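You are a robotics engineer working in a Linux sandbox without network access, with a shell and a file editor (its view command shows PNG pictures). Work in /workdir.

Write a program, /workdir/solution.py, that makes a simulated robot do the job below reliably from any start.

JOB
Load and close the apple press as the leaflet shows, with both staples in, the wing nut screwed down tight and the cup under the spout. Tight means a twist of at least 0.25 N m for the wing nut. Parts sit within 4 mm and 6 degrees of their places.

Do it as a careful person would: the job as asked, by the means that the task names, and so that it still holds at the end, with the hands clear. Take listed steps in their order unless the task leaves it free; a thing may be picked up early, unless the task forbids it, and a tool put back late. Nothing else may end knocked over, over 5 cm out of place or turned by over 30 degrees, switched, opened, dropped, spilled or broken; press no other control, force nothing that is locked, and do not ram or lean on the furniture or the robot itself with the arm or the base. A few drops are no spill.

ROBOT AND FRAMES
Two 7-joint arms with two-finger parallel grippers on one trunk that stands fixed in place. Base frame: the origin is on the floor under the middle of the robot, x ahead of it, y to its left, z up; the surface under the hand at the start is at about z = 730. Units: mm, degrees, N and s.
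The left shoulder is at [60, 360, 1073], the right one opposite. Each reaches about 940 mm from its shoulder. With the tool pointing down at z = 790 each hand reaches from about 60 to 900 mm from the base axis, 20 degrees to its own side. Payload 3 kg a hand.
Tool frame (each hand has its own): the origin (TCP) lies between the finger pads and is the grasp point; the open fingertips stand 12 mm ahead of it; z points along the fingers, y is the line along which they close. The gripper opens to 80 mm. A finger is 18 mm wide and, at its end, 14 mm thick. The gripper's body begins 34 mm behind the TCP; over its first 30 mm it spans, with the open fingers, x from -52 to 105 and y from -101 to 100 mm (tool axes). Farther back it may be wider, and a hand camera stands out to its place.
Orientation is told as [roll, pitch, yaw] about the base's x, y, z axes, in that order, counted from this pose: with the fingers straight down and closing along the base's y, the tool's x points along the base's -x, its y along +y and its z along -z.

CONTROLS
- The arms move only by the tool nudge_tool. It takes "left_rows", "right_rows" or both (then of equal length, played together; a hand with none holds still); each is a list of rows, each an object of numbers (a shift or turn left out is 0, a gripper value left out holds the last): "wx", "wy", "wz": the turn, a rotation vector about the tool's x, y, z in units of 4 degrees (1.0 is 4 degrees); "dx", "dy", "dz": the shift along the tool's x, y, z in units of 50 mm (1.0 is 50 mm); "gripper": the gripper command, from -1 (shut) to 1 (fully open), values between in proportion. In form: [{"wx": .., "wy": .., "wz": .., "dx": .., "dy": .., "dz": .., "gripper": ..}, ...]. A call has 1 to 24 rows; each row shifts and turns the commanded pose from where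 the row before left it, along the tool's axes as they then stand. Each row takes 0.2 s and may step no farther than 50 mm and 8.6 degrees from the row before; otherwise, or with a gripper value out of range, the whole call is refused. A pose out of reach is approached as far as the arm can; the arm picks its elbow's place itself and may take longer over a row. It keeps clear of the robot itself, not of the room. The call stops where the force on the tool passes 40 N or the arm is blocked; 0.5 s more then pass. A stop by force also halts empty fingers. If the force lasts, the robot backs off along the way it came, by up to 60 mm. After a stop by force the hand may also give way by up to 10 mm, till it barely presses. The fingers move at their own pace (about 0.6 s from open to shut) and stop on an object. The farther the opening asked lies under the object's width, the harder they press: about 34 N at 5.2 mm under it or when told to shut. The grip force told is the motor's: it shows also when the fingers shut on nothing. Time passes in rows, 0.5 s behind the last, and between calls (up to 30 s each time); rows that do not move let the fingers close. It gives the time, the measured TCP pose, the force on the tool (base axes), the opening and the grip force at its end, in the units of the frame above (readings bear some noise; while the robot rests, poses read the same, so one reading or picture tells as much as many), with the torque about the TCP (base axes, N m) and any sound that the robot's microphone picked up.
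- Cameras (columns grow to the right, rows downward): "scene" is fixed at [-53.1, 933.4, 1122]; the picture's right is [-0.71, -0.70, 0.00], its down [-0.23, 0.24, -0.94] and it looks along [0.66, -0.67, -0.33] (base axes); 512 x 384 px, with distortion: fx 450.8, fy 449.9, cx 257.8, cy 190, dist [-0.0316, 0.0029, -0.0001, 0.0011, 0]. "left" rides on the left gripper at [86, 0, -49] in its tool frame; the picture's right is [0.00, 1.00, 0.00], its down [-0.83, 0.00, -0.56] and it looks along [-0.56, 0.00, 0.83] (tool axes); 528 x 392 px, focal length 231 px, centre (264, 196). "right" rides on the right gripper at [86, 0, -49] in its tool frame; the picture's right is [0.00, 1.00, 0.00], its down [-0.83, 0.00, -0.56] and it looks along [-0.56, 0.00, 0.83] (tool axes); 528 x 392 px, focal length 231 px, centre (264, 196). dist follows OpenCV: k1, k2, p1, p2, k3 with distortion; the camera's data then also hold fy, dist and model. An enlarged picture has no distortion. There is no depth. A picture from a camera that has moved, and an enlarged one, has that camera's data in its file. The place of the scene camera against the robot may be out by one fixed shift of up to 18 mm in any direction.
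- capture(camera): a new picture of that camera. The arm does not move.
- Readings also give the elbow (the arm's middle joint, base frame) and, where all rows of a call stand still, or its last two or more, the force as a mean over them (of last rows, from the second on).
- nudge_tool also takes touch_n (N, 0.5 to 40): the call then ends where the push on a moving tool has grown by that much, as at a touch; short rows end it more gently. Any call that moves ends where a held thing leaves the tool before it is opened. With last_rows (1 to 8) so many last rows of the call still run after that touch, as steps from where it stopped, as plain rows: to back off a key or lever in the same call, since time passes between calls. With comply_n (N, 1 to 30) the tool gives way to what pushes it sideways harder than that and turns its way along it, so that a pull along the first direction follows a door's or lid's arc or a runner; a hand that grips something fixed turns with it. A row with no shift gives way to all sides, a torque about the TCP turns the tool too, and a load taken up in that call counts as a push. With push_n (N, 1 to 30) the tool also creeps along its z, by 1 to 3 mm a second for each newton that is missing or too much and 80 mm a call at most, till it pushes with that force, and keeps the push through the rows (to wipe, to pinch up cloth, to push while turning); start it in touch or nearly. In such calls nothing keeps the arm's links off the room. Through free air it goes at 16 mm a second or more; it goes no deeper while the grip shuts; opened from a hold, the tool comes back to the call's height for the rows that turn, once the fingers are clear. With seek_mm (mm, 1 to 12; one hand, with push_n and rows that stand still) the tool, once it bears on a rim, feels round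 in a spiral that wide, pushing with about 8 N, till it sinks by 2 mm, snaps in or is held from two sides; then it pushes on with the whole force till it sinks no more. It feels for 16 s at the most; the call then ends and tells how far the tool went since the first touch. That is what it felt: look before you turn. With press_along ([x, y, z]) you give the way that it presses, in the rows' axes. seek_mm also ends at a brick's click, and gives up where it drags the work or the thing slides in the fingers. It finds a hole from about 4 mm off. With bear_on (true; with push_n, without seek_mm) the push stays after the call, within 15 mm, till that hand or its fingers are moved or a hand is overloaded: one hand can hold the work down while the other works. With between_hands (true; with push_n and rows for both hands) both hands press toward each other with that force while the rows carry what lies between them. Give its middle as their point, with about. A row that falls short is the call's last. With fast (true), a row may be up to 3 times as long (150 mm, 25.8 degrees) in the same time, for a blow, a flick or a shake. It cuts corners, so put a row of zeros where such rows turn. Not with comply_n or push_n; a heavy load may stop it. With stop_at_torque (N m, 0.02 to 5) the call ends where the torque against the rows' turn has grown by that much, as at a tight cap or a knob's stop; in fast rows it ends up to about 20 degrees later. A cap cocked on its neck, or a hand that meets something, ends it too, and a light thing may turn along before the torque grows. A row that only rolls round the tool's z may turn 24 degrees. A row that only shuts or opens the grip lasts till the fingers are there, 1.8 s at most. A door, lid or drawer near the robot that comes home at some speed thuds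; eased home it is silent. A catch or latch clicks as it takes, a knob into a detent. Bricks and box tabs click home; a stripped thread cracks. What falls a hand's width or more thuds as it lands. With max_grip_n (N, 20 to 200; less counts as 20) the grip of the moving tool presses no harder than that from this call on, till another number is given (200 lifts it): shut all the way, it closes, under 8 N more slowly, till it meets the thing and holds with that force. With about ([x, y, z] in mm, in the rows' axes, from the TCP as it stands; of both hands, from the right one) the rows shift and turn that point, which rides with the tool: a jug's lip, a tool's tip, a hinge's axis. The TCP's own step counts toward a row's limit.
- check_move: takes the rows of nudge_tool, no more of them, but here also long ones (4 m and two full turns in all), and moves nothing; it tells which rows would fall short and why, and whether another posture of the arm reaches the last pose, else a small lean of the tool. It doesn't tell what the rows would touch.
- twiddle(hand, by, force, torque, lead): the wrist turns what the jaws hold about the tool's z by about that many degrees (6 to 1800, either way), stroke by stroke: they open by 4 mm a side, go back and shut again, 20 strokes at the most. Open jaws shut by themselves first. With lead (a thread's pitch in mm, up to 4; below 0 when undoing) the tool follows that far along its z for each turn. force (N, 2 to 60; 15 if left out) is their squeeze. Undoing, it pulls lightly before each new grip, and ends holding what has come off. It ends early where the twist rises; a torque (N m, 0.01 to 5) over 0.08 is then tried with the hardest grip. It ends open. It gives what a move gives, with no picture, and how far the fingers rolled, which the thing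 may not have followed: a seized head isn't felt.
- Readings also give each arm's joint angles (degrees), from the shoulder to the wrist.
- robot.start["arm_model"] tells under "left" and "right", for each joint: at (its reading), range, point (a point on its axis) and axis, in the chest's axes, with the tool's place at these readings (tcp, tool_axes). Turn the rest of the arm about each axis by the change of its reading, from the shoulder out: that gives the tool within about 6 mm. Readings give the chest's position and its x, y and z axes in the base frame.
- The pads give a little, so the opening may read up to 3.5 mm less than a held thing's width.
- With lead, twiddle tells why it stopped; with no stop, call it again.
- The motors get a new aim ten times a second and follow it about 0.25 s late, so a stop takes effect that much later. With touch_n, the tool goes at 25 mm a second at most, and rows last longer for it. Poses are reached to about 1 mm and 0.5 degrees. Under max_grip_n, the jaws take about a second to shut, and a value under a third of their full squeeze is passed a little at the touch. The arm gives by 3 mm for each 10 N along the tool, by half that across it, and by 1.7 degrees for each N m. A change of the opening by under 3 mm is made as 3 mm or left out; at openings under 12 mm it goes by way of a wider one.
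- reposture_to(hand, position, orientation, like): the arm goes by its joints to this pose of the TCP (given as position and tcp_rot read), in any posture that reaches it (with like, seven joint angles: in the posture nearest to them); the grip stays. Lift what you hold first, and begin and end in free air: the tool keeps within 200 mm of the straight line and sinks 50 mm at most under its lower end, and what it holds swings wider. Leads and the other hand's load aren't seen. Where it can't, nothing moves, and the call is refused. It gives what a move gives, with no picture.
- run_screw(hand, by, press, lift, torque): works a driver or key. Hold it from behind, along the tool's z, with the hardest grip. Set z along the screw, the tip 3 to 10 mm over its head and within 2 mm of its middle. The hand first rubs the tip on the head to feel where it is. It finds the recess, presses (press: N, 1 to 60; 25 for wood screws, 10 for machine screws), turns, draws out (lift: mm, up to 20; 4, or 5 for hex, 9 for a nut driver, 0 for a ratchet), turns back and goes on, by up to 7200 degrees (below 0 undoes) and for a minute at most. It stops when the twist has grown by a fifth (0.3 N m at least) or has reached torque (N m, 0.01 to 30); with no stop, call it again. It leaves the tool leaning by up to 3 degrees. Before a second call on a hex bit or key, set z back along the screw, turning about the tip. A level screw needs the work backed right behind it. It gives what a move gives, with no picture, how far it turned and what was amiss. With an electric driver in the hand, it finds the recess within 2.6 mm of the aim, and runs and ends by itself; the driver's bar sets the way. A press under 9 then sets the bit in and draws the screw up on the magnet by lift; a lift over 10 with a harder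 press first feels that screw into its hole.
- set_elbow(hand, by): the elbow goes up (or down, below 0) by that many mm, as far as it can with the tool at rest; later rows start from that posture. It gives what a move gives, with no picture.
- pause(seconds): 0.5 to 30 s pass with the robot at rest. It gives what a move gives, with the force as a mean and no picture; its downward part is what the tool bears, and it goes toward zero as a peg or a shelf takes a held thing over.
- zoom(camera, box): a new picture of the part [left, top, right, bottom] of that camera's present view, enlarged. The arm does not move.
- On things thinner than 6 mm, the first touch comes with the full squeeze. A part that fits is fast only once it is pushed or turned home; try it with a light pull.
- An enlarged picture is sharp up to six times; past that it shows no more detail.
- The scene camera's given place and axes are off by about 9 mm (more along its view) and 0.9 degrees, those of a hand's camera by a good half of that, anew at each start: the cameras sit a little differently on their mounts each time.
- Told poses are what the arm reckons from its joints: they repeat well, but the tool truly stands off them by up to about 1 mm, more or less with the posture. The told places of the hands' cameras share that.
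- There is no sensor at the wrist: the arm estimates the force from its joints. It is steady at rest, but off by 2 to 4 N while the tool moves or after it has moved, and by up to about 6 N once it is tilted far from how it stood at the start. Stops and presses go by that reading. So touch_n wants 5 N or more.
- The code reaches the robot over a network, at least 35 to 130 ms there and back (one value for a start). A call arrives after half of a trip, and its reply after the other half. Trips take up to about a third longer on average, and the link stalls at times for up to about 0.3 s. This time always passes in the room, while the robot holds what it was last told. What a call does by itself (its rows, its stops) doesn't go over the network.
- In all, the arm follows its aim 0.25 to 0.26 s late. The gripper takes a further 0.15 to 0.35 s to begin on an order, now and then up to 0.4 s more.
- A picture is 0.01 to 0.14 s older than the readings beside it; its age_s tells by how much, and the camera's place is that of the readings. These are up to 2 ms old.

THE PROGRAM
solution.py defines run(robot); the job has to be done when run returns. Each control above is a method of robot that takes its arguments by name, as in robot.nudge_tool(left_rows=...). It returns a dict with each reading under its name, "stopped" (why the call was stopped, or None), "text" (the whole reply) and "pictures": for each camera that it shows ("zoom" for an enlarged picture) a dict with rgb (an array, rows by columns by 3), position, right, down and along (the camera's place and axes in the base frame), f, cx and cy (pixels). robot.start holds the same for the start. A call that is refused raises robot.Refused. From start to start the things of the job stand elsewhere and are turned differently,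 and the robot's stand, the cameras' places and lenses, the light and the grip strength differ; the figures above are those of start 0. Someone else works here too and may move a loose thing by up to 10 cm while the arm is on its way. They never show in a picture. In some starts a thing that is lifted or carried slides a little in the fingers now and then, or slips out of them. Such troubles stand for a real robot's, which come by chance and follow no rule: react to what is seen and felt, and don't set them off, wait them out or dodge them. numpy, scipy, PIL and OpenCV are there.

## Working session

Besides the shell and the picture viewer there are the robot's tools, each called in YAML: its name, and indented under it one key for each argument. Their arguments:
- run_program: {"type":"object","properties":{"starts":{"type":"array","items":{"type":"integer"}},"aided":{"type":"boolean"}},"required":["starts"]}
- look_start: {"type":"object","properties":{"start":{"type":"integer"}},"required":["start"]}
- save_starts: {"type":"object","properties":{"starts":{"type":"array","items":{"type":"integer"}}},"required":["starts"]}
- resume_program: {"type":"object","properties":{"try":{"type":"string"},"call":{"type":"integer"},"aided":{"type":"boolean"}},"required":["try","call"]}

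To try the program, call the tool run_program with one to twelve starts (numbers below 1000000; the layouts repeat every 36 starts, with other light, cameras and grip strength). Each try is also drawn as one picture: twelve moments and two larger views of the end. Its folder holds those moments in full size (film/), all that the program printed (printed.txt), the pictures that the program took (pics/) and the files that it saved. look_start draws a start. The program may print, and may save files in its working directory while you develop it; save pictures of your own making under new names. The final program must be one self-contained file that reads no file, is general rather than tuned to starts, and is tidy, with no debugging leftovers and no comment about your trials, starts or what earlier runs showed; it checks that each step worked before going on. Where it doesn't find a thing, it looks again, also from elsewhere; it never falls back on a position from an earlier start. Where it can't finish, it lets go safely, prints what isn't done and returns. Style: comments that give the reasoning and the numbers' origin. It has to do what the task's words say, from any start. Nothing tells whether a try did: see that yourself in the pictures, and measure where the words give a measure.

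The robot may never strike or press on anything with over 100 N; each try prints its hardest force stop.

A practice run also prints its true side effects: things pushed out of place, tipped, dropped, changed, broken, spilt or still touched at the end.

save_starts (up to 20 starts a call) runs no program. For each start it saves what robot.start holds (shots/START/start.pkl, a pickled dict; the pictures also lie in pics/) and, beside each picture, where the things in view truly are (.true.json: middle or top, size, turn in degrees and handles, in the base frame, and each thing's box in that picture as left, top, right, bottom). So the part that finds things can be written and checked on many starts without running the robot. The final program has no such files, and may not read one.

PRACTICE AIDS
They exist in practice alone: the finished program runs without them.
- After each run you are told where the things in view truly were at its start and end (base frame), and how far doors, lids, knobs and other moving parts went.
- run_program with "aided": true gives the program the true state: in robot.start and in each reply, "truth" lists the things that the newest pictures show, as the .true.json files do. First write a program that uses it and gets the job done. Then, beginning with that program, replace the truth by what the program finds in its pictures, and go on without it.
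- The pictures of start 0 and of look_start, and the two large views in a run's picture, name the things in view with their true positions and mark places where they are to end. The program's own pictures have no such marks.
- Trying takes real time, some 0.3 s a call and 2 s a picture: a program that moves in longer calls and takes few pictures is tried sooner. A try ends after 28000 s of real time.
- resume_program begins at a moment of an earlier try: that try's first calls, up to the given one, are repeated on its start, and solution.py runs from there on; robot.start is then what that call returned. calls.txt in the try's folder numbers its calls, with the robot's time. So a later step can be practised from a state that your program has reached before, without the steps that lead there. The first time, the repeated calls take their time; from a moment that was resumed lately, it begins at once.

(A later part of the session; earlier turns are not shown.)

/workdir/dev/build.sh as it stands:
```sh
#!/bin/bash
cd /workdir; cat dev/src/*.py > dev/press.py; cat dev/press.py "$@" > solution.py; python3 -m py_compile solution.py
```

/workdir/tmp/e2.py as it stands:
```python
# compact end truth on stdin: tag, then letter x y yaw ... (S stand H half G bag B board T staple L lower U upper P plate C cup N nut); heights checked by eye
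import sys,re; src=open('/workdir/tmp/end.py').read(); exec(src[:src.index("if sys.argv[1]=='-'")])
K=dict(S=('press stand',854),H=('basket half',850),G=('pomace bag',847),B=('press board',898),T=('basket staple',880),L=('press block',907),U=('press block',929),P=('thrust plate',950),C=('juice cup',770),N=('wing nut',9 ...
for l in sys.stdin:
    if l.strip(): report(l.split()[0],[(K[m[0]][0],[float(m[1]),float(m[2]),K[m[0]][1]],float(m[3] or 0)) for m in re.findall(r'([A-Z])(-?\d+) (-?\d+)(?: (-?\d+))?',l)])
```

run_program:
  starts: [312,313,314,315,316,317,318,319,320,321,322,323]
  aided: false

```text
start 312: the program ran to its end; ended at 1276 s after 851 calls; force stops 0; side effects: none; picture: runs/043_start312/film.png
truly, at the start (base frame, mm): press stand middle [669.0, 252.0, 854.0], turned 3.0 degrees; basket half middle [451.0, 540.0, 774.0], turned 98.0 degrees; pomace bag middle [929.0, 368.0, 767.0], turned 102.0 degrees; press board middle [699.0, -24.0, 744.0], turned -99.0 degrees; basket staple middle [800.0, 705.0, 764.0], turned -98.0 degrees; press block middle [445.0, 108.0, 741.0], turned 164.0 degrees; press block middle [629.0, -188.0, 741.0], turned -18.0 degrees; basket half middle [733.0, 521.0, 774.0], turned -98.0 degrees; pomace bag middle [694.0, 819.0, 767.0], turned -1.0 degrees; press board middle [807.0, -72.0, 744.0], turned -96.0 degrees; basket staple middle [739.0, 713.0, 764.0], turned -98.0 degrees; press block middle [600.0, -39.0, 741.0], turned 165.0 degrees; press block middle [367.0, 40.0, 741.0], turned 26.0 degrees; thrust plate middle [520.0, -190.0, 740.0], turned 178.0 degrees; juice cup middle [562.0, 640.0, 752.0], turned 95.0 degrees; wing nut middle [762.0, -250.0, 745.0], turned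 -88.0 degrees
truly, at the end (base frame, mm): press stand middle [669.0, 252.0, 854.0], turned 3.0 degrees; basket half middle [628.0, 294.0, 850.0], turned 3.0 degrees; pomace bag middle [632.0, 206.0, 847.0], turned -177.0 degrees; press board middle [632.0, 212.0, 898.0], turned -177.0 degrees; basket staple middle [725.0, 254.0, 880.0], turned -177.0 degrees; press block middle [631.0, 219.0, 929.0], turned 93.0 degrees; press block middle [669.0, 252.0, 907.0], turned 3.0 degrees; basket half middle [633.0, 207.0, 850.0], turned -177.0 degrees; pomace bag middle [627.0, 293.0, 847.0], turned 2.0 degrees; press board middle [628.0, 288.0, 898.0], turned 3.0 degrees; basket staple middle [535.0, 245.0, 880.0], turned -177.0 degrees; press block middle [628.0, 280.0, 929.0], turned 93.0 degrees; press block middle [590.0, 248.0, 907.0], turned 3.0 degrees; thrust plate middle [628.0, 249.0, 950.0], turned -148.0 degrees; juice cup middle [776.0, 257.0, 770.0], turned 98.0 degrees; wing nut middle [629.0, 250.0, 975.0], turned -138.0 degrees
Looking again: the board is no longer where it was.
The press is loaded and closed, the wing nut is tight and the cup is under the spout.

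start 313: the program ran to its end; ended at 1198 s after 807 calls; force stops 0; side effects: none; picture: runs/043_start313/film.png
truly, at the start (base frame, mm): press stand middle [606.0, 206.0, 854.0], turned -89.0 degrees; basket half middle [374.0, 234.0, 774.0], turned -79.0 degrees; pomace bag middle [851.0, 290.0, 767.0], turned 164.0 degrees; press board middle [630.0, -74.0, 744.0], turned -94.0 degrees; basket staple middle [537.0, 660.0, 764.0], turned -106.0 degrees; press block middle [752.0, 70.0, 741.0], turned 7.0 degrees; press block middle [538.0, -31.0, 741.0], turned -157.0 degrees; basket half middle [623.0, 493.0, 774.0], turned -87.0 degrees; pomace bag middle [867.0, 578.0, 767.0], turned -147.0 degrees; press board middle [743.0, -77.0, 744.0], turned -83.0 degrees; basket staple middle [477.0, 677.0, 764.0], turned -106.0 degrees; press block middle [357.0, -107.0, 741.0], turned -149.0 degrees; press block middle [359.0, 40.0, 741.0], turned 26.0 degrees; thrust plate middle [714.0, -249.0, 740.0], turned -10.0 degrees; juice cup middle [528.0, 448.0, 752.0], turned -83.0 degrees; wing nut middle [555.0, -296.0, 745.0], turned 34.0 degrees
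truly, at the end (base frame, mm): press stand middle [606.0, 206.0, 854.0], turned -89.0 degrees; basket half middle [562.0, 246.0, 850.0], turned 91.0 degrees; pomace bag middle [562.0, 246.0, 847.0], turned 91.0 degrees; press board middle [642.0, 246.0, 898.0], turned -89.0 degrees; basket staple middle [604.0, 342.0, 880.0], turned -90.0 degrees; press block middle [635.0, 248.0, 929.0], turned 1.0 degrees; press block middle [605.0, 287.0, 907.0], turned -90.0 degrees; basket half middle [649.0, 248.0, 850.0], turned -89.0 degrees; pomace bag middle [649.0, 247.0, 847.0], turned -89.0 degrees; press board middle [568.0, 248.0, 898.0], turned 91.0 degrees; basket staple middle [607.0, 153.0, 880.0], turned -90.0 degrees; press block middle [576.0, 247.0, 929.0], turned -179.0 degrees; press block middle [606.0, 207.0, 907.0], turned 91.0 degrees; thrust plate middle [606.0, 247.0, 950.0], turned -12.0 degrees; juice cup middle [607.0, 100.0, 770.0], turned -172.0 degrees; wing nut middle [605.0, 246.0, 975.0], turned -12.0 degrees
The press is loaded and closed, the wing nut is tight and the cup is under the spout.

start 314: the program ran to its end; ended at 1202 s after 780 calls; force stops 0; side effects: none; picture: runs/043_start314/film.png
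truly, at the start (base frame, mm): press stand middle [589.0, 287.0, 854.0], turned -88.0 degrees; basket half middle [405.0, 585.0, 774.0], turned -154.0 degrees; pomace bag middle [795.0, 444.0, 767.0], turned 72.0 degrees; press board middle [641.0, 24.0, 744.0], turned -100.0 degrees; basket staple middle [514.0, 744.0, 764.0], turned -118.0 degrees; press block middle [491.0, 37.0, 741.0], turned -67.0 degrees; press block middle [426.0, -35.0, 741.0], turned -101.0 degrees; basket half middle [599.0, 575.0, 774.0], turned -94.0 degrees; pomace bag middle [836.0, 628.0, 767.0], turned 167.0 degrees; press board middle [746.0, -19.0, 744.0], turned -88.0 degrees; basket staple middle [460.0, 773.0, 764.0], turned -118.0 degrees; press block middle [319.0, 257.0, 741.0], turned -177.0 degrees; press block middle [509.0, -227.0, 741.0], turned 4.0 degrees; thrust plate middle [377.0, -127.0, 740.0], turned -74.0 degrees; juice cup middle [703.0, 791.0, 752.0], turned -170.0 degrees; wing nut middle [700.0, -213.0, 745.0], turned 117.0 degrees
truly, at the end (base frame, mm): press stand middle [589.0, 286.0, 854.0], turned -88.0 degrees; basket half middle [631.0, 328.0, 850.0], turned -87.0 degrees; pomace bag middle [544.0, 325.0, 847.0], turned 92.0 degrees; press board middle [625.0, 328.0, 898.0], turned -88.0 degrees; press block middle [589.0, 286.0, 907.0], turned -88.0 degrees; press block middle [586.0, 367.0, 907.0], turned -88.0 degrees; basket half middle [545.0, 325.0, 850.0], turned 93.0 degrees; pomace bag middle [631.0, 328.0, 847.0], turned -88.0 degrees; press board middle [551.0, 324.0, 898.0], turned 92.0 degrees; basket staple middle [592.0, 232.0, 880.0], turned -89.0 degrees; press block middle [558.0, 325.0, 929.0], turned -178.0 degrees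; press block middle [618.0, 328.0, 929.0], turned 3.0 degrees; thrust plate middle [588.0, 326.0, 950.0], turned -64.0 degrees; juice cup middle [593.0, 181.0, 770.0], turned -135.0 degrees; wing nut middle [588.0, 326.0, 975.0], turned 127.0 degrees
Looking again: the wing nut is no longer where it was.
The press is loaded and closed, the wing nut is tight and the cup is under the spout.

start 315: the program ran to its end; ended at 1113 s after 714 calls; force stops 0; side effects: none; picture: runs/043_start315/film.png
truly, at the start (base frame, mm): press stand middle [588.0, 229.0, 854.0], turned 94.0 degrees; basket half middle [399.0, 474.0, 774.0], turned -177.0 degrees; pomace bag middle [806.0, 281.0, 767.0], turned -108.0 degrees; press board middle [642.0, -22.0, 744.0], turned -90.0 degrees; basket staple middle [542.0, 638.0, 764.0], turned -58.0 degrees; press block middle [502.0, 5.0, 741.0], turned 107.0 degrees; press block middle [580.0, -186.0, 741.0], turned 9.0 degrees; basket half middle [684.0, 538.0, 774.0], turned -88.0 degrees; pomace bag middle [796.0, 487.0, 767.0], turned -75.0 degrees; press board middle [747.0, -22.0, 744.0], turned -90.0 degrees; basket staple middle [489.0, 605.0, 764.0], turned -58.0 degrees; press block middle [628.0, -273.0, 741.0], turned -87.0 degrees; press block middle [504.0, -202.0, 741.0], turned 143.0 degrees; thrust plate middle [705.0, -164.0, 740.0], turned -103.0 degrees; juice cup middle [660.0, 763.0, 752.0], turned -18.0 degrees; wing nut middle [369.0, -58.0, 745.0], turned -147.0 degrees
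truly, at the end (base frame, mm): press stand middle [588.0, 229.0, 854.0], turned 94.0 degrees; basket half middle [634.0, 192.0, 850.0], turned -86.0 degrees; pomace bag middle [547.0, 186.0, 847.0], turned 94.0 degrees; press board middle [629.0, 191.0, 898.0], turned -86.0 degrees; basket staple middle [597.0, 94.0, 880.0], turned -86.0 degrees; press block middle [622.0, 190.0, 929.0], turned -176.0 degrees; press block middle [588.0, 229.0, 907.0], turned 94.0 degrees; basket half middle [547.0, 186.0, 850.0], turned 94.0 degrees; pomace bag middle [634.0, 192.0, 847.0], turned -87.0 degrees; press board middle [554.0, 185.0, 898.0], turned 94.0 degrees; basket staple middle [584.0, 283.0, 880.0], turned -86.0 degrees; press block middle [562.0, 186.0, 929.0], turned -176.0 degrees; press block middle [595.0, 149.0, 907.0], turned 94.0 degrees; thrust plate middle [591.0, 188.0, 950.0], turned -130.0 degrees; juice cup middle [582.0, 335.0, 770.0], turned -45.0 degrees; wing nut middle [591.0, 189.0, 975.0], turned 160.0 degrees
The press is loaded and closed, the wing nut is tight and the cup is under the spout.

start 316: the program ran to its end; ended at 1304 s after 827 calls; force stops 0; side effects: none; picture: runs/043_start316/film.png
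truly, at the start (base frame, mm): press stand middle [596.0, 243.0, 854.0], turned -93.0 degrees; basket half middle [391.0, 707.0, 774.0], turned -119.0 degrees; pomace bag middle [788.0, 293.0, 767.0], turned 99.0 degrees; press board middle [704.0, -18.0, 744.0], turned -84.0 degrees; basket staple middle [761.0, 740.0, 764.0], turned -65.0 degrees; press block middle [387.0, 56.0, 741.0], turned -66.0 degrees; press block middle [493.0, -88.0, 741.0], turned 4.0 degrees; basket half middle [659.0, 523.0, 774.0], turned -87.0 degrees; pomace bag middle [845.0, 530.0, 767.0], turned -105.0 degrees; press board middle [801.0, 17.0, 744.0], turned -92.0 degrees; basket staple middle [705.0, 713.0, 764.0], turned -65.0 degrees; press block middle [575.0, 22.0, 741.0], turned -60.0 degrees; press block middle [647.0, -256.0, 741.0], turned -177.0 degrees; thrust plate middle [770.0, -171.0, 740.0], turned 12.0 degrees; juice cup middle [392.0, 498.0, 752.0], turned 153.0 degrees; wing nut middle [742.0, -326.0, 745.0], turned -4.0 degrees
truly, at the end (base frame, mm): press stand middle [596.0, 243.0, 854.0], turned -93.0 degrees; basket half middle [641.0, 279.0, 850.0], turned -93.0 degrees; pomace bag middle [554.0, 284.0, 847.0], turned 87.0 degrees; press board middle [635.0, 280.0, 898.0], turned -93.0 degrees; basket staple middle [593.0, 186.0, 880.0], turned -93.0 degrees; press block middle [568.0, 283.0, 929.0], turned -3.0 degrees; press block middle [628.0, 280.0, 929.0], turned -3.0 degrees; basket half middle [554.0, 284.0, 850.0], turned 87.0 degrees; press board middle [560.0, 284.0, 898.0], turned 87.0 degrees; press block middle [601.0, 321.0, 907.0], turned 87.0 degrees; press block middle [596.0, 242.0, 907.0], turned -93.0 degrees; thrust plate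 middle [598.0, 281.0, 950.0], turned 34.0 degrees; juice cup middle [590.0, 136.0, 770.0], turned 30.0 degrees; wing nut middle [598.0, 282.0, 975.0], turned -43.0 degrees
Looking again: the block is no longer where it was.
Looking again: the block lies on its other side.
The press is loaded and closed, the wing nut is tight and the cup is under the spout.

start 317: the program ran to its end; ended at 1186 s after 786 calls; force stops 0; side effects: none; picture: runs/043_start317/film.png
truly, at the start (base frame, mm): press stand middle [635.0, 85.0, 854.0], turned -90.0 degrees; basket half middle [411.0, 443.0, 774.0], turned 127.0 degrees; pomace bag middle [869.0, 120.0, 767.0], turned 97.0 degrees; press board middle [676.0, -213.0, 744.0], turned -81.0 degrees; basket staple middle [709.0, 526.0, 764.0], turned -110.0 degrees; press block middle [422.0, -3.0, 741.0], turned -93.0 degrees; press block middle [432.0, -141.0, 741.0], turned -66.0 degrees; basket half middle [615.0, 360.0, 774.0], turned -92.0 degrees; pomace bag middle [855.0, 513.0, 767.0], turned 178.0 degrees; press board middle [790.0, -160.0, 744.0], turned -91.0 degrees; basket staple middle [651.0, 548.0, 764.0], turned -110.0 degrees; press block middle [456.0, 75.0, 741.0], turned 134.0 degrees; press block middle [573.0, -134.0, 741.0], turned 4.0 degrees; thrust plate middle [629.0, -442.0, 740.0], turned -90.0 degrees; juice cup middle [405.0, 251.0, 752.0], turned 74.0 degrees; wing nut middle [802.0, -433.0, 745.0], turned -88.0 degrees
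truly, at the end (base frame, mm): press stand middle [635.0, 85.0, 854.0], turned -90.0 degrees; basket half middle [591.0, 125.0, 850.0], turned 90.0 degrees; press board middle [599.0, 126.0, 898.0], turned 90.0 degrees; basket staple middle [634.0, 220.0, 880.0], turned -90.0 degrees; press block middle [605.0, 124.0, 929.0], turned -180.0 degrees; press block middle [633.0, 165.0, 907.0], turned -90.0 degrees; basket half middle [678.0, 126.0, 850.0], turned -90.0 degrees; pomace bag middle [590.0, 123.0, 847.0], turned 92.0 degrees; press board middle [672.0, 126.0, 898.0], turned -90.0 degrees; basket staple middle [634.0, 31.0, 880.0], turned -90.0 degrees; press block middle [666.0, 126.0, 929.0], turned 180.0 degrees; press block middle [635.0, 85.0, 907.0], turned 90.0 degrees; thrust plate middle [635.0, 125.0, 950.0], turned -128.0 degrees; juice cup middle [635.0, -20.0, 770.0], turned 14.0 degrees; wing nut middle [635.0, 125.0, 975.0], turned 179.0 degrees
The press is loaded and closed, the wing nut is tight and the cup is under the spout.

start 318: the program ran to its end; ended at 1267 s after 797 calls; force stops 0; side effects: none; picture: runs/043_start318/film.png
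truly, at the start (base frame, mm): press stand middle [460.0, 180.0, 854.0], turned 7.0 degrees; basket half middle [630.0, 764.0, 774.0], turned -4.0 degrees; pomace bag middle [834.0, 356.0, 767.0], turned 97.0 degrees; press board middle [707.0, -111.0, 744.0], turned -96.0 degrees; basket staple middle [678.0, 662.0, 764.0], turned -72.0 degrees; press block middle [414.0, -5.0, 741.0], turned -91.0 degrees; press block middle [513.0, -33.0, 741.0], turned 153.0 degrees; basket half middle [639.0, 473.0, 774.0], turned -90.0 degrees; pomace bag middle [741.0, 395.0, 767.0], turned 89.0 degrees; press board middle [729.0, 194.0, 744.0], turned 17.0 degrees; basket staple middle [619.0, 643.0, 764.0], turned -72.0 degrees; press block middle [314.0, -54.0, 741.0], turned 163.0 degrees; press block middle [556.0, -146.0, 741.0], turned -92.0 degrees; thrust plate middle [545.0, -347.0, 740.0], turned 173.0 degrees; wing nut middle [687.0, -304.0, 745.0], turned 14.0 degrees; leaflet middle [902.0, -95.0, 863.0], turned -91.0 degrees
truly, at the end (base frame, mm): press stand middle [460.0, 180.0, 854.0], turned 7.0 degrees; basket half middle [425.0, 131.0, 850.0], turned -173.0 degrees; pomace bag middle [415.0, 219.0, 847.0], turned 7.0 degrees; press board middle [416.0, 211.0, 898.0], turned 7.0 degrees; basket staple middle [326.0, 163.0, 880.0], turned 7.0 degrees; press block middle [417.0, 204.0, 929.0], turned -82.0 degrees; press block middle [461.0, 180.0, 907.0], turned -173.0 degrees; basket half middle [414.0, 217.0, 850.0], turned 7.0 degrees; pomace bag middle [425.0, 132.0, 847.0], turned -173.0 degrees; press board middle [426.0, 137.0, 898.0], turned -173.0 degrees; basket staple middle [514.0, 187.0, 880.0], turned -173.0 degrees; press block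 middle [381.0, 169.0, 907.0], turned -173.0 degrees; press block middle [425.0, 145.0, 929.0], turned -82.0 degrees; thrust plate middle [421.0, 176.0, 950.0], turned -180.0 degrees; juice cup middle [565.0, 193.0, 770.0], turned -18.0 degrees; wing nut middle [420.0, 175.0, 975.0], turned 89.0 degrees
Looking again: the block is no longer where it was.
Looking again: the wing nut is no longer where it was.
The press is loaded and closed, the wing nut is tight and the cup is under the spout.

start 319: the program ran to its end; ended at 1235 s after 796 calls; force stops 0; side effects: none; picture: runs/043_start319/film.png
truly, at the start (base frame, mm): press stand middle [605.0, 204.0, 854.0], turned 2.0 degrees; basket half middle [512.0, 505.0, 774.0], turned 103.0 degrees; pomace bag middle [805.0, 423.0, 767.0], turned -149.0 degrees; press board middle [641.0, -36.0, 744.0], turned -82.0 degrees; basket staple middle [783.0, 702.0, 764.0], turned -70.0 degrees; press block middle [730.0, -170.0, 741.0], turned -76.0 degrees; press block middle [477.0, -106.0, 741.0], turned -96.0 degrees; basket half middle [661.0, 520.0, 774.0], turned -83.0 degrees; pomace bag middle [827.0, 567.0, 767.0], turned -154.0 degrees; press board middle [741.0, -47.0, 744.0], turned -90.0 degrees; basket staple middle [724.0, 681.0, 764.0], turned -70.0 degrees; press block middle [327.0, 41.0, 741.0], turned -125.0 degrees; press block middle [478.0, -12.0, 741.0], turned -15.0 degrees; thrust plate middle [527.0, -219.0, 740.0], turned 90.0 degrees; juice cup middle [384.0, 698.0, 752.0], turned -167.0 degrees; wing nut middle [699.0, -251.0, 745.0], turned -157.0 degrees
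truly, at the end (base frame, mm): press stand middle [605.0, 204.0, 854.0], turned 2.0 degrees; basket half middle [563.0, 246.0, 850.0], turned 3.0 degrees; pomace bag middle [563.0, 247.0, 847.0], turned 2.0 degrees; press board middle [567.0, 165.0, 898.0], turned -178.0 degrees; basket staple middle [660.0, 206.0, 880.0], turned 3.0 degrees; press block middle [567.0, 172.0, 929.0], turned -88.0 degrees; press block middle [564.0, 232.0, 929.0], turned -87.0 degrees; basket half middle [567.0, 159.0, 850.0], turned -178.0 degrees; pomace bag middle [567.0, 159.0, 847.0], turned -177.0 degrees; press board middle [564.0, 241.0, 898.0], turned 2.0 degrees; basket staple middle [471.0, 199.0, 880.0], turned 2.0 degrees; press block middle [605.0, 204.0, 907.0], turned -178.0 degrees; press block middle [526.0, 200.0, 907.0], turned 2.0 degrees; thrust plate middle [566.0, 202.0, 950.0], turned 122.0 degrees; juice cup middle [711.0, 209.0, 770.0], turned 165.0 degrees; wing nut middle [565.0, 203.0, 975.0], turned 109.0 degrees
Looking again: the basket half is no longer where it was.
The press is loaded and closed, the wing nut is tight and the cup is under the spout.

start 320: the program ran to its end; ended at 1206 s after 802 calls; force stops 0; side effects: none; picture: runs/043_start320/film.png
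truly, at the start (base frame, mm): press stand middle [586.0, 147.0, 854.0], turned 2.0 degrees; basket half middle [316.0, 441.0, 774.0], turned -2.0 degrees; pomace bag middle [410.0, 348.0, 767.0], turned -3.0 degrees; press board middle [632.0, -83.0, 744.0], turned -91.0 degrees; basket staple middle [618.0, 598.0, 764.0], turned -96.0 degrees; press block middle [462.0, -38.0, 741.0], turned -113.0 degrees; press block middle [325.0, -191.0, 741.0], turned 88.0 degrees; basket half middle [624.0, 430.0, 774.0], turned -73.0 degrees; pomace bag middle [786.0, 519.0, 767.0], turned -136.0 degrees; press board middle [731.0, -104.0, 744.0], turned -88.0 degrees; basket staple middle [556.0, 605.0, 764.0], turned -96.0 degrees; press block middle [459.0, -103.0, 741.0], turned 85.0 degrees; press block middle [453.0, -228.0, 741.0], turned -150.0 degrees; thrust plate middle [659.0, -277.0, 740.0], turned -113.0 degrees; juice cup middle [346.0, 556.0, 752.0], turned 162.0 degrees; wing nut middle [766.0, -370.0, 745.0], turned 89.0 degrees
truly, at the end (base frame, mm): press stand middle [586.0, 147.0, 854.0], turned 2.0 degrees; basket half middle [545.0, 188.0, 850.0], turned 2.0 degrees; pomace bag middle [544.0, 190.0, 847.0], turned 2.0 degrees; press board middle [548.0, 109.0, 898.0], turned -178.0 degrees; basket staple middle [641.0, 149.0, 880.0], turned -178.0 degrees; press block middle [544.0, 175.0, 929.0], turned -87.0 degrees; press block middle [507.0, 144.0, 907.0], turned 2.0 degrees; basket half middle [548.0, 101.0, 850.0], turned -178.0 degrees; pomace bag middle [548.0, 102.0, 847.0], turned -178.0 degrees; press board middle [545.0, 181.0, 898.0], turned 2.0 degrees; basket staple middle [451.0, 142.0, 880.0], turned -178.0 degrees; press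 block middle [587.0, 148.0, 907.0], turned -178.0 degrees; press block middle [548.0, 115.0, 929.0], turned -88.0 degrees; thrust plate middle [546.0, 146.0, 950.0], turned -140.0 degrees; juice cup middle [692.0, 152.0, 770.0], turned 165.0 degrees; wing nut middle [546.0, 145.0, 975.0], turned 19.0 degrees
Looking again: the basket half slipped out of the fingers.
The press is loaded and closed, the wing nut is tight and the cup is under the spout.

start 321: the program ran to its end; ended at 994 s after 440 calls; force stops 0; side effects: none; picture: runs/043_start321/film.png
truly, at the start (base frame, mm): press stand middle [674.0, 182.0, 854.0], turned -88.0 degrees; basket half middle [425.0, 366.0, 774.0], turned 13.0 degrees; pomace bag middle [914.0, 257.0, 767.0], turned 33.0 degrees; press board middle [694.0, -63.0, 744.0], turned -92.0 degrees; basket staple middle [686.0, 646.0, 764.0], turned -121.0 degrees; press block middle [464.0, 181.0, 741.0], turned -96.0 degrees; press block middle [548.0, -275.0, 741.0], turned 142.0 degrees; basket half middle [744.0, 473.0, 774.0], turned -90.0 degrees; pomace bag middle [882.0, 682.0, 767.0], turned 167.0 degrees; press board middle [797.0, -72.0, 744.0], turned -90.0 degrees; basket staple middle [633.0, 678.0, 764.0], turned -121.0 degrees; press block middle [488.0, -52.0, 741.0], turned -88.0 degrees; press block middle [509.0, -151.0, 741.0], turned 109.0 degrees; thrust plate middle [698.0, -222.0, 740.0], turned -101.0 degrees; juice cup middle [572.0, 522.0, 752.0], turned 103.0 degrees; wing nut middle [684.0, -348.0, 745.0], turned -127.0 degrees
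truly, at the end (base frame, mm): press stand middle [674.0, 182.0, 854.0], turned -88.0 degrees; basket half middle [425.0, 366.0, 774.0], turned 13.0 degrees; pomace bag middle [464.0, 65.0, 759.0], turned -29.0 degrees; press board middle [694.0, -63.0, 744.0], turned -92.0 degrees; basket staple middle [686.0, 646.0, 764.0], turned -121.0 degrees; press block middle [464.0, 181.0, 741.0], turned -96.0 degrees; press block middle [548.0, -275.0, 741.0], turned 142.0 degrees; basket half middle [721.0, 483.0, 774.0], turned -99.0 degrees; pomace bag middle [629.0, 221.0, 847.0], turned 92.0 degrees; press board middle [797.0, -72.0, 744.0], turned -90.0 degrees; basket staple middle [633.0, 678.0, 764.0], turned -121.0 degrees; press block middle [488.0, -52.0, 741.0], turned -88.0 degrees; press block middle [509.0, -151.0, 741.0], turned 109.0 degrees; thrust plate middle [698.0, -222.0, 740.0], turned -101.0 degrees; juice cup middle [572.0, 522.0, 752.0], turned 103.0 degrees; wing nut middle [684.0, -348.0, 745.0], turned -127.0 degrees
Looking again: the bag is no longer where it was.
Looking again: the bag has been moved to where a grip fits.
Looking again: the bag slipped out of the fingers.
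Looking again: the bag is no longer where it was.
Looking again: the bag is no longer where it was.
Looking again: the bag is no longer where it was.
Looking again: the bag is no longer where it was.
Looking again: the bag is no longer where it was.
Looking again: the bag is no longer where it was.
Looking again: the bag is no longer where it was.
Giving up: the bag does not get into its place.
Not done, since these are not in place: bag, basket half, basket half, staple, staple, board, board, block, block, block, block, thrust plate, wing nut, cup.

start 322: the program ran to its end; ended at 1204 s after 815 calls; force stops 0; side effects: none; picture: runs/043_start322/film.png
truly, at the start (base frame, mm): press stand middle [622.0, 201.0, 854.0], turned -93.0 degrees; basket half middle [375.0, 476.0, 774.0], turned -40.0 degrees; pomace bag middle [879.0, 312.0, 767.0], turned -79.0 degrees; press board middle [625.0, -46.0, 744.0], turned -87.0 degrees; basket staple middle [599.0, 668.0, 764.0], turned -78.0 degrees; press block middle [415.0, 17.0, 741.0], turned 160.0 degrees; press block middle [343.0, -163.0, 741.0], turned -169.0 degrees; basket half middle [619.0, 491.0, 774.0], turned 70.0 degrees; pomace bag middle [877.0, 545.0, 767.0], turned -121.0 degrees; press board middle [740.0, -79.0, 744.0], turned -85.0 degrees; basket staple middle [539.0, 654.0, 764.0], turned -78.0 degrees; press block middle [534.0, -65.0, 741.0], turned 165.0 degrees; press block middle [498.0, -222.0, 741.0], turned 122.0 degrees; thrust plate middle [687.0, -345.0, 740.0], turned -157.0 degrees; juice cup middle [663.0, 764.0, 752.0], turned -29.0 degrees; wing nut middle [624.0, -208.0, 745.0], turned -9.0 degrees
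truly, at the end (base frame, mm): press stand middle [622.0, 200.0, 854.0], turned -93.0 degrees; basket half middle [667.0, 238.0, 850.0], turned -93.0 degrees; pomace bag middle [580.0, 243.0, 847.0], turned 87.0 degrees; press board middle [661.0, 239.0, 898.0], turned -93.0 degrees; basket staple middle [629.0, 335.0, 880.0], turned -94.0 degrees; press block middle [653.0, 238.0, 929.0], turned 177.0 degrees; press block middle [622.0, 200.0, 907.0], turned -93.0 degrees; basket half middle [580.0, 242.0, 850.0], turned 87.0 degrees; press board middle [586.0, 243.0, 898.0], turned 87.0 degrees; basket staple middle [619.0, 146.0, 880.0], turned -93.0 degrees; press block middle [594.0, 241.0, 929.0], turned 177.0 degrees; press block middle [626.0, 280.0, 907.0], turned 87.0 degrees; thrust plate middle [624.0, 240.0, 950.0], turned -130.0 degrees; juice cup middle [616.0, 95.0, 770.0], turned -32.0 degrees; wing nut middle [624.0, 240.0, 975.0], turned -66.0 degrees
Looking again: the wing nut slipped out of the fingers.
The press is loaded and closed, the wing nut is tight and the cup is under the spout.

start 323: the program ran to its end; ended at 1256 s after 783 calls; force stops 0; side effects: none; picture: runs/043_start323/film.png
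truly, at the start (base frame, mm): press stand middle [617.0, 146.0, 854.0], turned -89.0 degrees; basket half middle [554.0, 433.0, 774.0], turned -93.0 degrees; pomace bag middle [832.0, 311.0, 767.0], turned 79.0 degrees; press board middle [637.0, -103.0, 744.0], turned -82.0 degrees; basket staple middle [761.0, 496.0, 764.0], turned -81.0 degrees; press block middle [404.0, -36.0, 741.0], turned -124.0 degrees; press block middle [517.0, -105.0, 741.0], turned -90.0 degrees; basket half middle [401.0, 169.0, 774.0], turned -99.0 degrees; pomace bag middle [885.0, 624.0, 767.0], turned 91.0 degrees; press board middle [754.0, -104.0, 744.0], turned -90.0 degrees; basket staple middle [700.0, 486.0, 764.0], turned -81.0 degrees; press block middle [530.0, -354.0, 741.0], turned 95.0 degrees; press block middle [640.0, -263.0, 741.0], turned -74.0 degrees; thrust plate middle [675.0, -352.0, 740.0], turned 87.0 degrees; juice cup middle [416.0, 375.0, 752.0], turned 53.0 degrees; wing nut middle [757.0, -308.0, 745.0], turned -90.0 degrees
truly, at the end (base frame, mm): press stand middle [617.0, 146.0, 854.0], turned -89.0 degrees; basket half middle [573.0, 186.0, 850.0], turned 90.0 degrees; pomace bag middle [573.0, 186.0, 847.0], turned 91.0 degrees; press board middle [654.0, 187.0, 898.0], turned -89.0 degrees; basket staple middle [615.0, 281.0, 880.0], turned -90.0 degrees; press block middle [616.0, 144.0, 907.0], turned -90.0 degrees; press block middle [616.0, 225.0, 907.0], turned -89.0 degrees; basket half middle [661.0, 187.0, 850.0], turned -89.0 degrees; pomace bag middle [660.0, 186.0, 847.0], turned -90.0 degrees; press board middle [580.0, 184.0, 898.0], turned 91.0 degrees; basket staple middle [617.0, 91.0, 880.0], turned -89.0 degrees; press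 block middle [647.0, 186.0, 929.0], turned 1.0 degrees; press block middle [587.0, 184.0, 929.0], turned -179.0 degrees; thrust plate middle [616.0, 185.0, 950.0], turned 118.0 degrees; juice cup middle [619.0, 40.0, 770.0], turned 54.0 degrees; wing nut middle [616.0, 186.0, 975.0], turned 180.0 degrees
Looking again: the bag is no longer where it was.
The press is loaded and closed, the wing nut is tight and the cup is under the spout.
```

```bash
cd /workdir && cmp solution.py dev/solution_v8.py; python3 tmp/e2.py <<'EOF'
312 S669 252 3 H628 294 3 G632 206 -177 B632 212 -177 T725 254 -177 U631 219 93 L669 252 3 H633 207 -177 G627 293 2 B628 288 3 T535 245 -177 U628 280 93 L590 248 3 P628 249 C776 257 N629 250
313 S606 206 -89 H562 246 91 G562 246 91 B642 246 -89 T604 342 -90 U635 248 1 L605 287 -90 H649 248 -89 G649 247 -89 B568 248 91 T607 153 -90 U576 247 -179 L606 207 91 P606 247 C607 100 N605 246
314 S589 286 -88 H631 328 -87 G544 325 92 B625 328 -88 L589 286 -88 L586 367 -88 H545 325 93 G631 328 -88 B551 324 92 T592 232 -89 U558 325 -178 U618 328 3 P588 326 C593 181 N588 326
315 S588 229 94 H634 192 -86 G547 186 94 B629 191 -86 T597 94 -86 U622 190 -176 L588 229 94 H547 186 94 G634 192 -87 B554 185 94 T584 283 -86 U562 186 -176 L595 149 94 P591 188 C582 335 N591 189
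316 S596 243 -93 H641 279 -93 G554 284 87 B635 280 -93 T593 186 -93 U568 283 -3 U628 280 -3 H554 284 87 B560 284 87 L601 321 87 L596 242 -93 P598 281 C590 136 N598 282
317 S635 85 -90 H591 125 90 B599 126 90 T634 220 -90 U605 124 -180 L633 165 -90 H678 126 -90 G590 123 92 B672 126 -90 T634 31 -90 U666 126 180 L635 85 90 P635 125 C635 -20 N635 125
318 S460 180 7 H425 131 -173 G415 219 7 B416 211 7 T326 163 7 U417 204 -82 L461 180 -173 H414 217 7 G425 132 -173 B426 137 -173 T514 187 -173 L381 169 -173 U425 145 -82 P421 176 C565 193 N420 175
319 S605 204 2 H563 246 3 G563 247 2 B567 165 -178 T660 206 3 U567 172 -88 U564 232 -87 H567 159 -178 G567 159 -177 B564 241 2 T471 199 2 L605 204 -178 L526 200 2 P566 202 C711 209 N565 203
320 S586 147 2 H545 188 2 G544 190 2 B548 109 -178 T641 149 -178 U544 175 -87 L507 144 2 H548 101 -178 G548 102 -178 B545 181 2 T451 142 -178 L587 148 -178 U548 115 -88 P546 146 C692 152 N546 145
322 S622 200 -93 H667 238 -93 G580 243 87 B661 239 -93 T629 335 -94 U653 238 177 L622 200 -93 H580 242 87 B586 243 87 T619 146 -93 U594 241 177 L626 280 87 P624 240 C616 95 N624 240
323 S617 146 -89 H573 186 90 G573 186 91 B654 187 -89 T615 281 -90 L616 144 -90 L616 225 -89 H661 187 -89 G660 186 -90 B580 184 91 T617 91 -89 U647 186 1 U587 184 -179 P616 185 C619 40 N616 186
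EOF
ls runs/043_start321; ls runs/043_start321/pics | wc -l; head -c 600 runs/043_start321/calls.txt; cat tmp/mo.py
```

```text
312 n15 worst 1.9 | bag 0,-0.4 1,0.5 |hal 1,0.1 2,-0.9 |sta 1,-0.9 1,0.0 |boa 1,0.4 1,0.3 |blo -0,0.0 1,0.1 1,0.1 0,-1.0 |pla -1,-0.9 |nut -0,0.1 |cup 1,-0.6
313 n15 worst 2.7 | bag -0,0.2 -1,-0.2 |hal -1,-0.3 -1,-0.7 |sta -2,0.1 -1,0.4 |boa 1,-1.0 -3,-0.4 |blo -1,0.0 -1,0.4 -1,-0.3 -2,0.7 |pla -1,0.7 |nut -0,-0.3 |cup 0,-0.9
314 n14 worst 1.5 | bag -1,-0.1 -1,0.1 |hal -1,-0.6 -1,-1.4 |sta -1,1.1 MISSING |boa -1,-0.3 1,-1.0 |blo 0,0.0 -1,-0.2 -1,0.4 -0,0.4 |pla -0,0.4 |nut -0,0.4 |cup -1,0.3
315 n15 worst 1.7 | bag -0,0.4 -0,-0.2 |hal -0,-0.1 -0,-0.7 |sta -1,0.2 -0,0.4 |boa -2,-0.7 -1,0.5 |blo -0,-0.0 -0,-1.4 -1,-1.1 -1,-1.2 |pla -1,-0.1 |nut -0,-0.2 |cup 0,-1.4
316 n13 worst 2.1 | bag MISSING 1,0.6 |hal 2,-0.9 1,0.1 |sta 2,-0.0 MISSING |boa 1,-0.7 1,0.4 |blo 1,0.1 2,0.9 1,0.0 2,-0.1 |pla 2,0.0 |nut 1,-0.0 |cup 1,-0.4
317 n14 worst 2.5 | bag MISSING 2,1.5,2° |hal -1,-1.0 -0,-0.0 |sta -1,-1.0 0,-1.0 |boa -1,-0.7 -1,-1.7 |blo 0,-0.0 0,-2.0 -1,1.0 1,0.0 |pla 0,0.0 |nut 0,0.0 |cup -1,-0.0
318 n15 worst 2.0 | bag 0,0.7 -1,-0.1 |hal -1,-1.7 -1,0.4 |sta -1,0.4 -0,-0.5 |boa 0,-1.6 1,0.8 |blo 1,-0.1 0,-1.3 0,-0.9 1,-0.5 |pla 1,0.8 |nut -0,-0.1 |cup -0,0.1
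319 n15 worst 1.5 | bag -0,0.9 0,0.1 |hal -1,-0.6 0,-0.4 |sta 0,0.1 1,-0.3 |boa 0,0.7 1,-0.0 |blo 0,-0.0 1,-1.2 0,-0.6 1,-0.7 |pla 1,-0.6 |nut -0,0.4 |cup 0,1.3
320 n15 worst 2.3 | bag -0,0.9 0,0.1 |hal 0,-1.6 0,0.6 |sta 0,0.1 -0,-0.3 |boa 0,-2.3 1,-1.0 |blo 1,1.0 1,-0.2 -1,-0.6 1,-0.7 |pla -0,0.4 |nut -0,-0.6 |cup 0,1.3
322 n14 worst 1.3 | bag MISSING -1,0.7 |hal -0,-1.1 0,0.1 |sta -1,-0.2 -0,-0.1 |boa -1,-0.8 -1,0.5 |blo -0,-0.0 -0,-0.2 0,-1.0 1,-0.1 |pla -0,-0.1 |nut -0,-0.1 |cup -1,-0.5
323 n15 worst 2.2 | bag 1,0.2 -1,-0.2 |hal -0,0.7 -1,-0.7 |sta -0,-1.0 -0,0.4 |boa -0,0.0 1,-1.4 |blo 2,-1.0 1,0.4 1,0.7 1,0.7 |pla 1,-0.3 |nut -0,-0.3 |cup 0,0.1
calls.txt
film
film.png
pics
printed.txt
solution.py
162
1 1.2 s nudge_tool
2 2.1 s nudge_tool
3 2.2 s check_move
4 7.6 s nudge_tool
5 9.0 s nudge_tool
6 9.7 s nudge_tool
7 9.9 s check_move
8 13.6 s nudge_tool
9 13.7 s capture
10 13.8 s check_move
11 17.6 s nudge_tool
12 17.7 s capture
13 17.8 s check_move
14 23.2 s nudge_tool
15 24.6 s nudge_tool
16 24.6 s capture
17 24.8 s check_move
18 30.2 s nudge_tool
19 31.6 s nudge_tool
20 31.8 s capture
21 32.0 s check_move
22 37.3 s nudge_tool
23 38.7 s nudge_tool
24 38.8 s capture
25 38.9 s check_move
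26 44.3 s nudge_tool
27 45.6 s nudge_tool
28 46.4 s nudge_tool
29 46.5 s check_move
30 51.9 s nudge_tool
3import sys,cv2,glob,numpy as np
# usage: mo.py run cols scale idx...
run=glob.glob(f'/workdir/runs/{sys.argv[1]}*')[0];cols=int(sys.argv[2]);sc=float(sys.argv[3])
idx=[]
for a in sys.argv[4:]:
    if '-' in a: x,y=a.split('-');idx+=range(int(x),int(y)+1)
    else: idx.append(int(a))
ims=[]
for i in idx:
    for f in sorted(glob.glob(f'{run}/pics/{i:03d}_*.png')):
        im=cv2.resize(cv2.imread(f),(int(528*sc),int(392*sc)),interpolation=cv2.INTER_CUBIC)
        cv2.putText(im,f.split('/')[-1][:-4],(3,14),0,0.5,(0,255,255),1);ims.append(im)
while len(ims)%cols: ims.append(np.zeros_like(ims[0]))
cv2.imwrite('/workdir/tmp/a.png',np.vstack([np.hstack(ims[i:i+cols]) for i in range(0,len(ims),cols)]))
```

View /workdir/runs/043_start321/film.png

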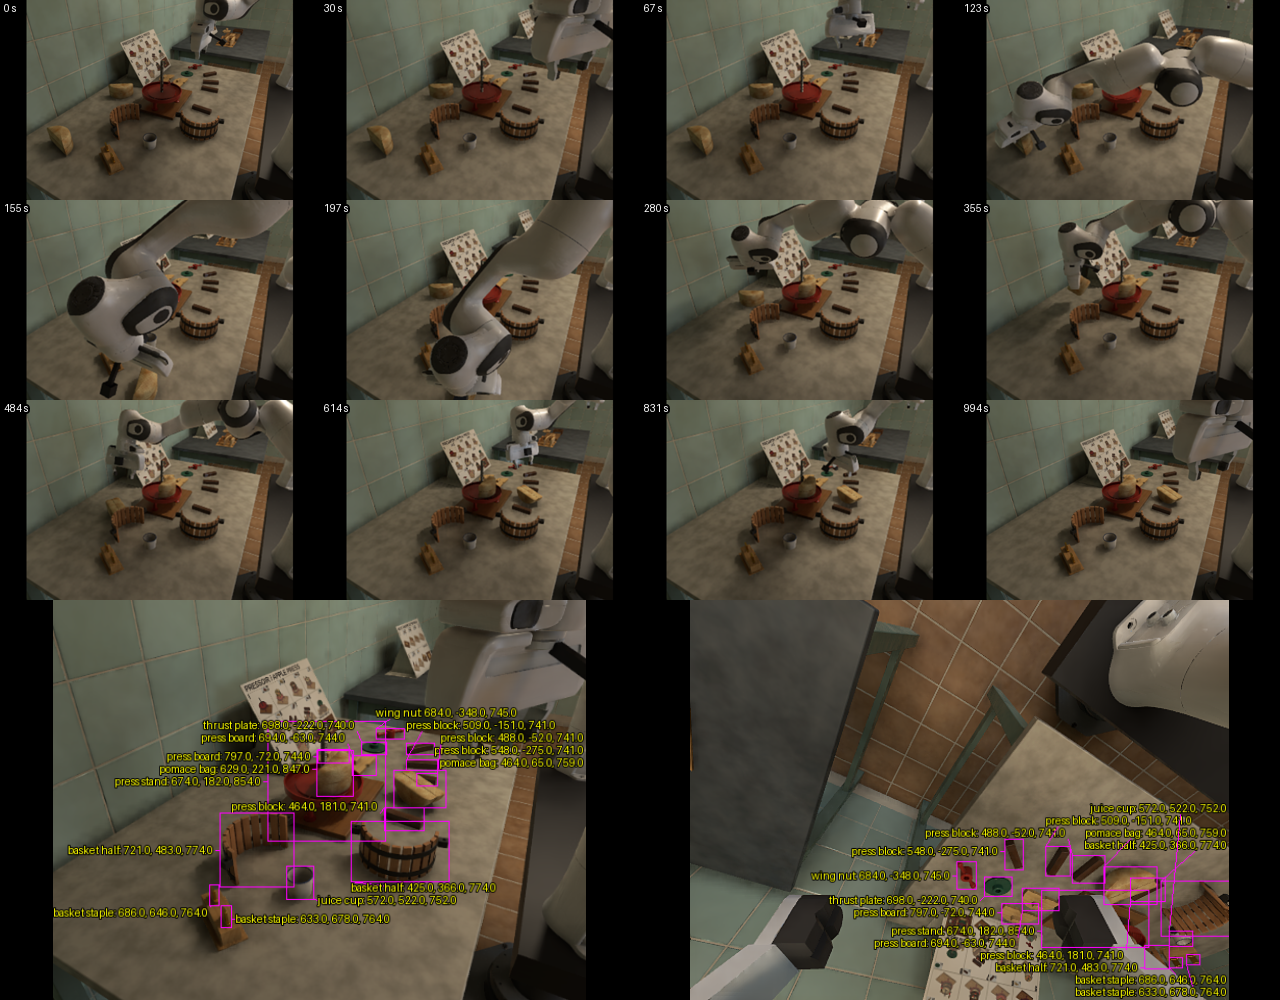

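```bash
cd /workdir && ls runs/043_start321/pics | grep png | tr '\n' ' ' | sed 's/.png//g'; python3 tmp/mo.py 043_start321 4 0.6 41-56; ./dev/build.sh dev/dev.py
```

```text
000_left 000_right 000_scene 011_right 014_right 019_right 024_right 029_right 039_left 043_left 046_left 051_left 056_left 064_left 068_left 072_left 078_left 087_left 089_left 095_left 104_left 107_left 110_left 114_left 120_left 127_left 130_left 135_left 137_left 145_left 148_left 158_left 165_left 178_left 182_left 186_left 193_left 201_left 206_left 209_left 223_left 226_left 229_left 232_left 240_left 249_left 252_left 257_left 266_left 274_left 278_left 281_left 290_left 298_left 300_left 310_right 323_left 326_left 329_left 333_left 344_right 357_left 360_left 363_left 367_left 378_right 391_left 394_left 397_left 401_left 412_right 425_left 428_left 431_left 435_left 446_right 458_left 462_left 465_left 469_left 480_right 
```

View /workdir/tmp/a.png

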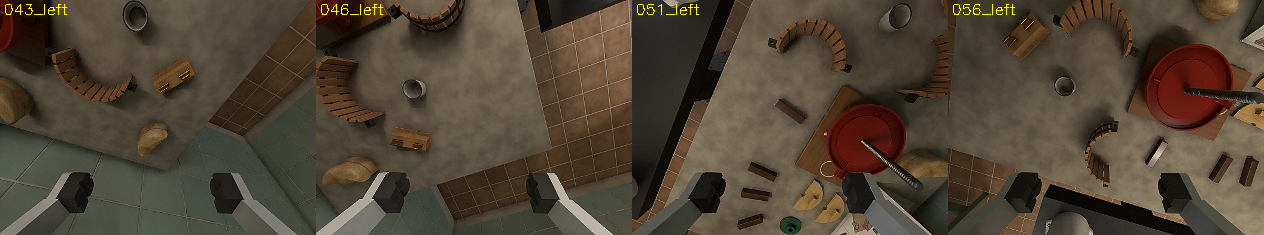

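```bash
cd /workdir && python3 tmp/mo.py 043_start321 4 0.7 249-367
```

```text
(no output)
```

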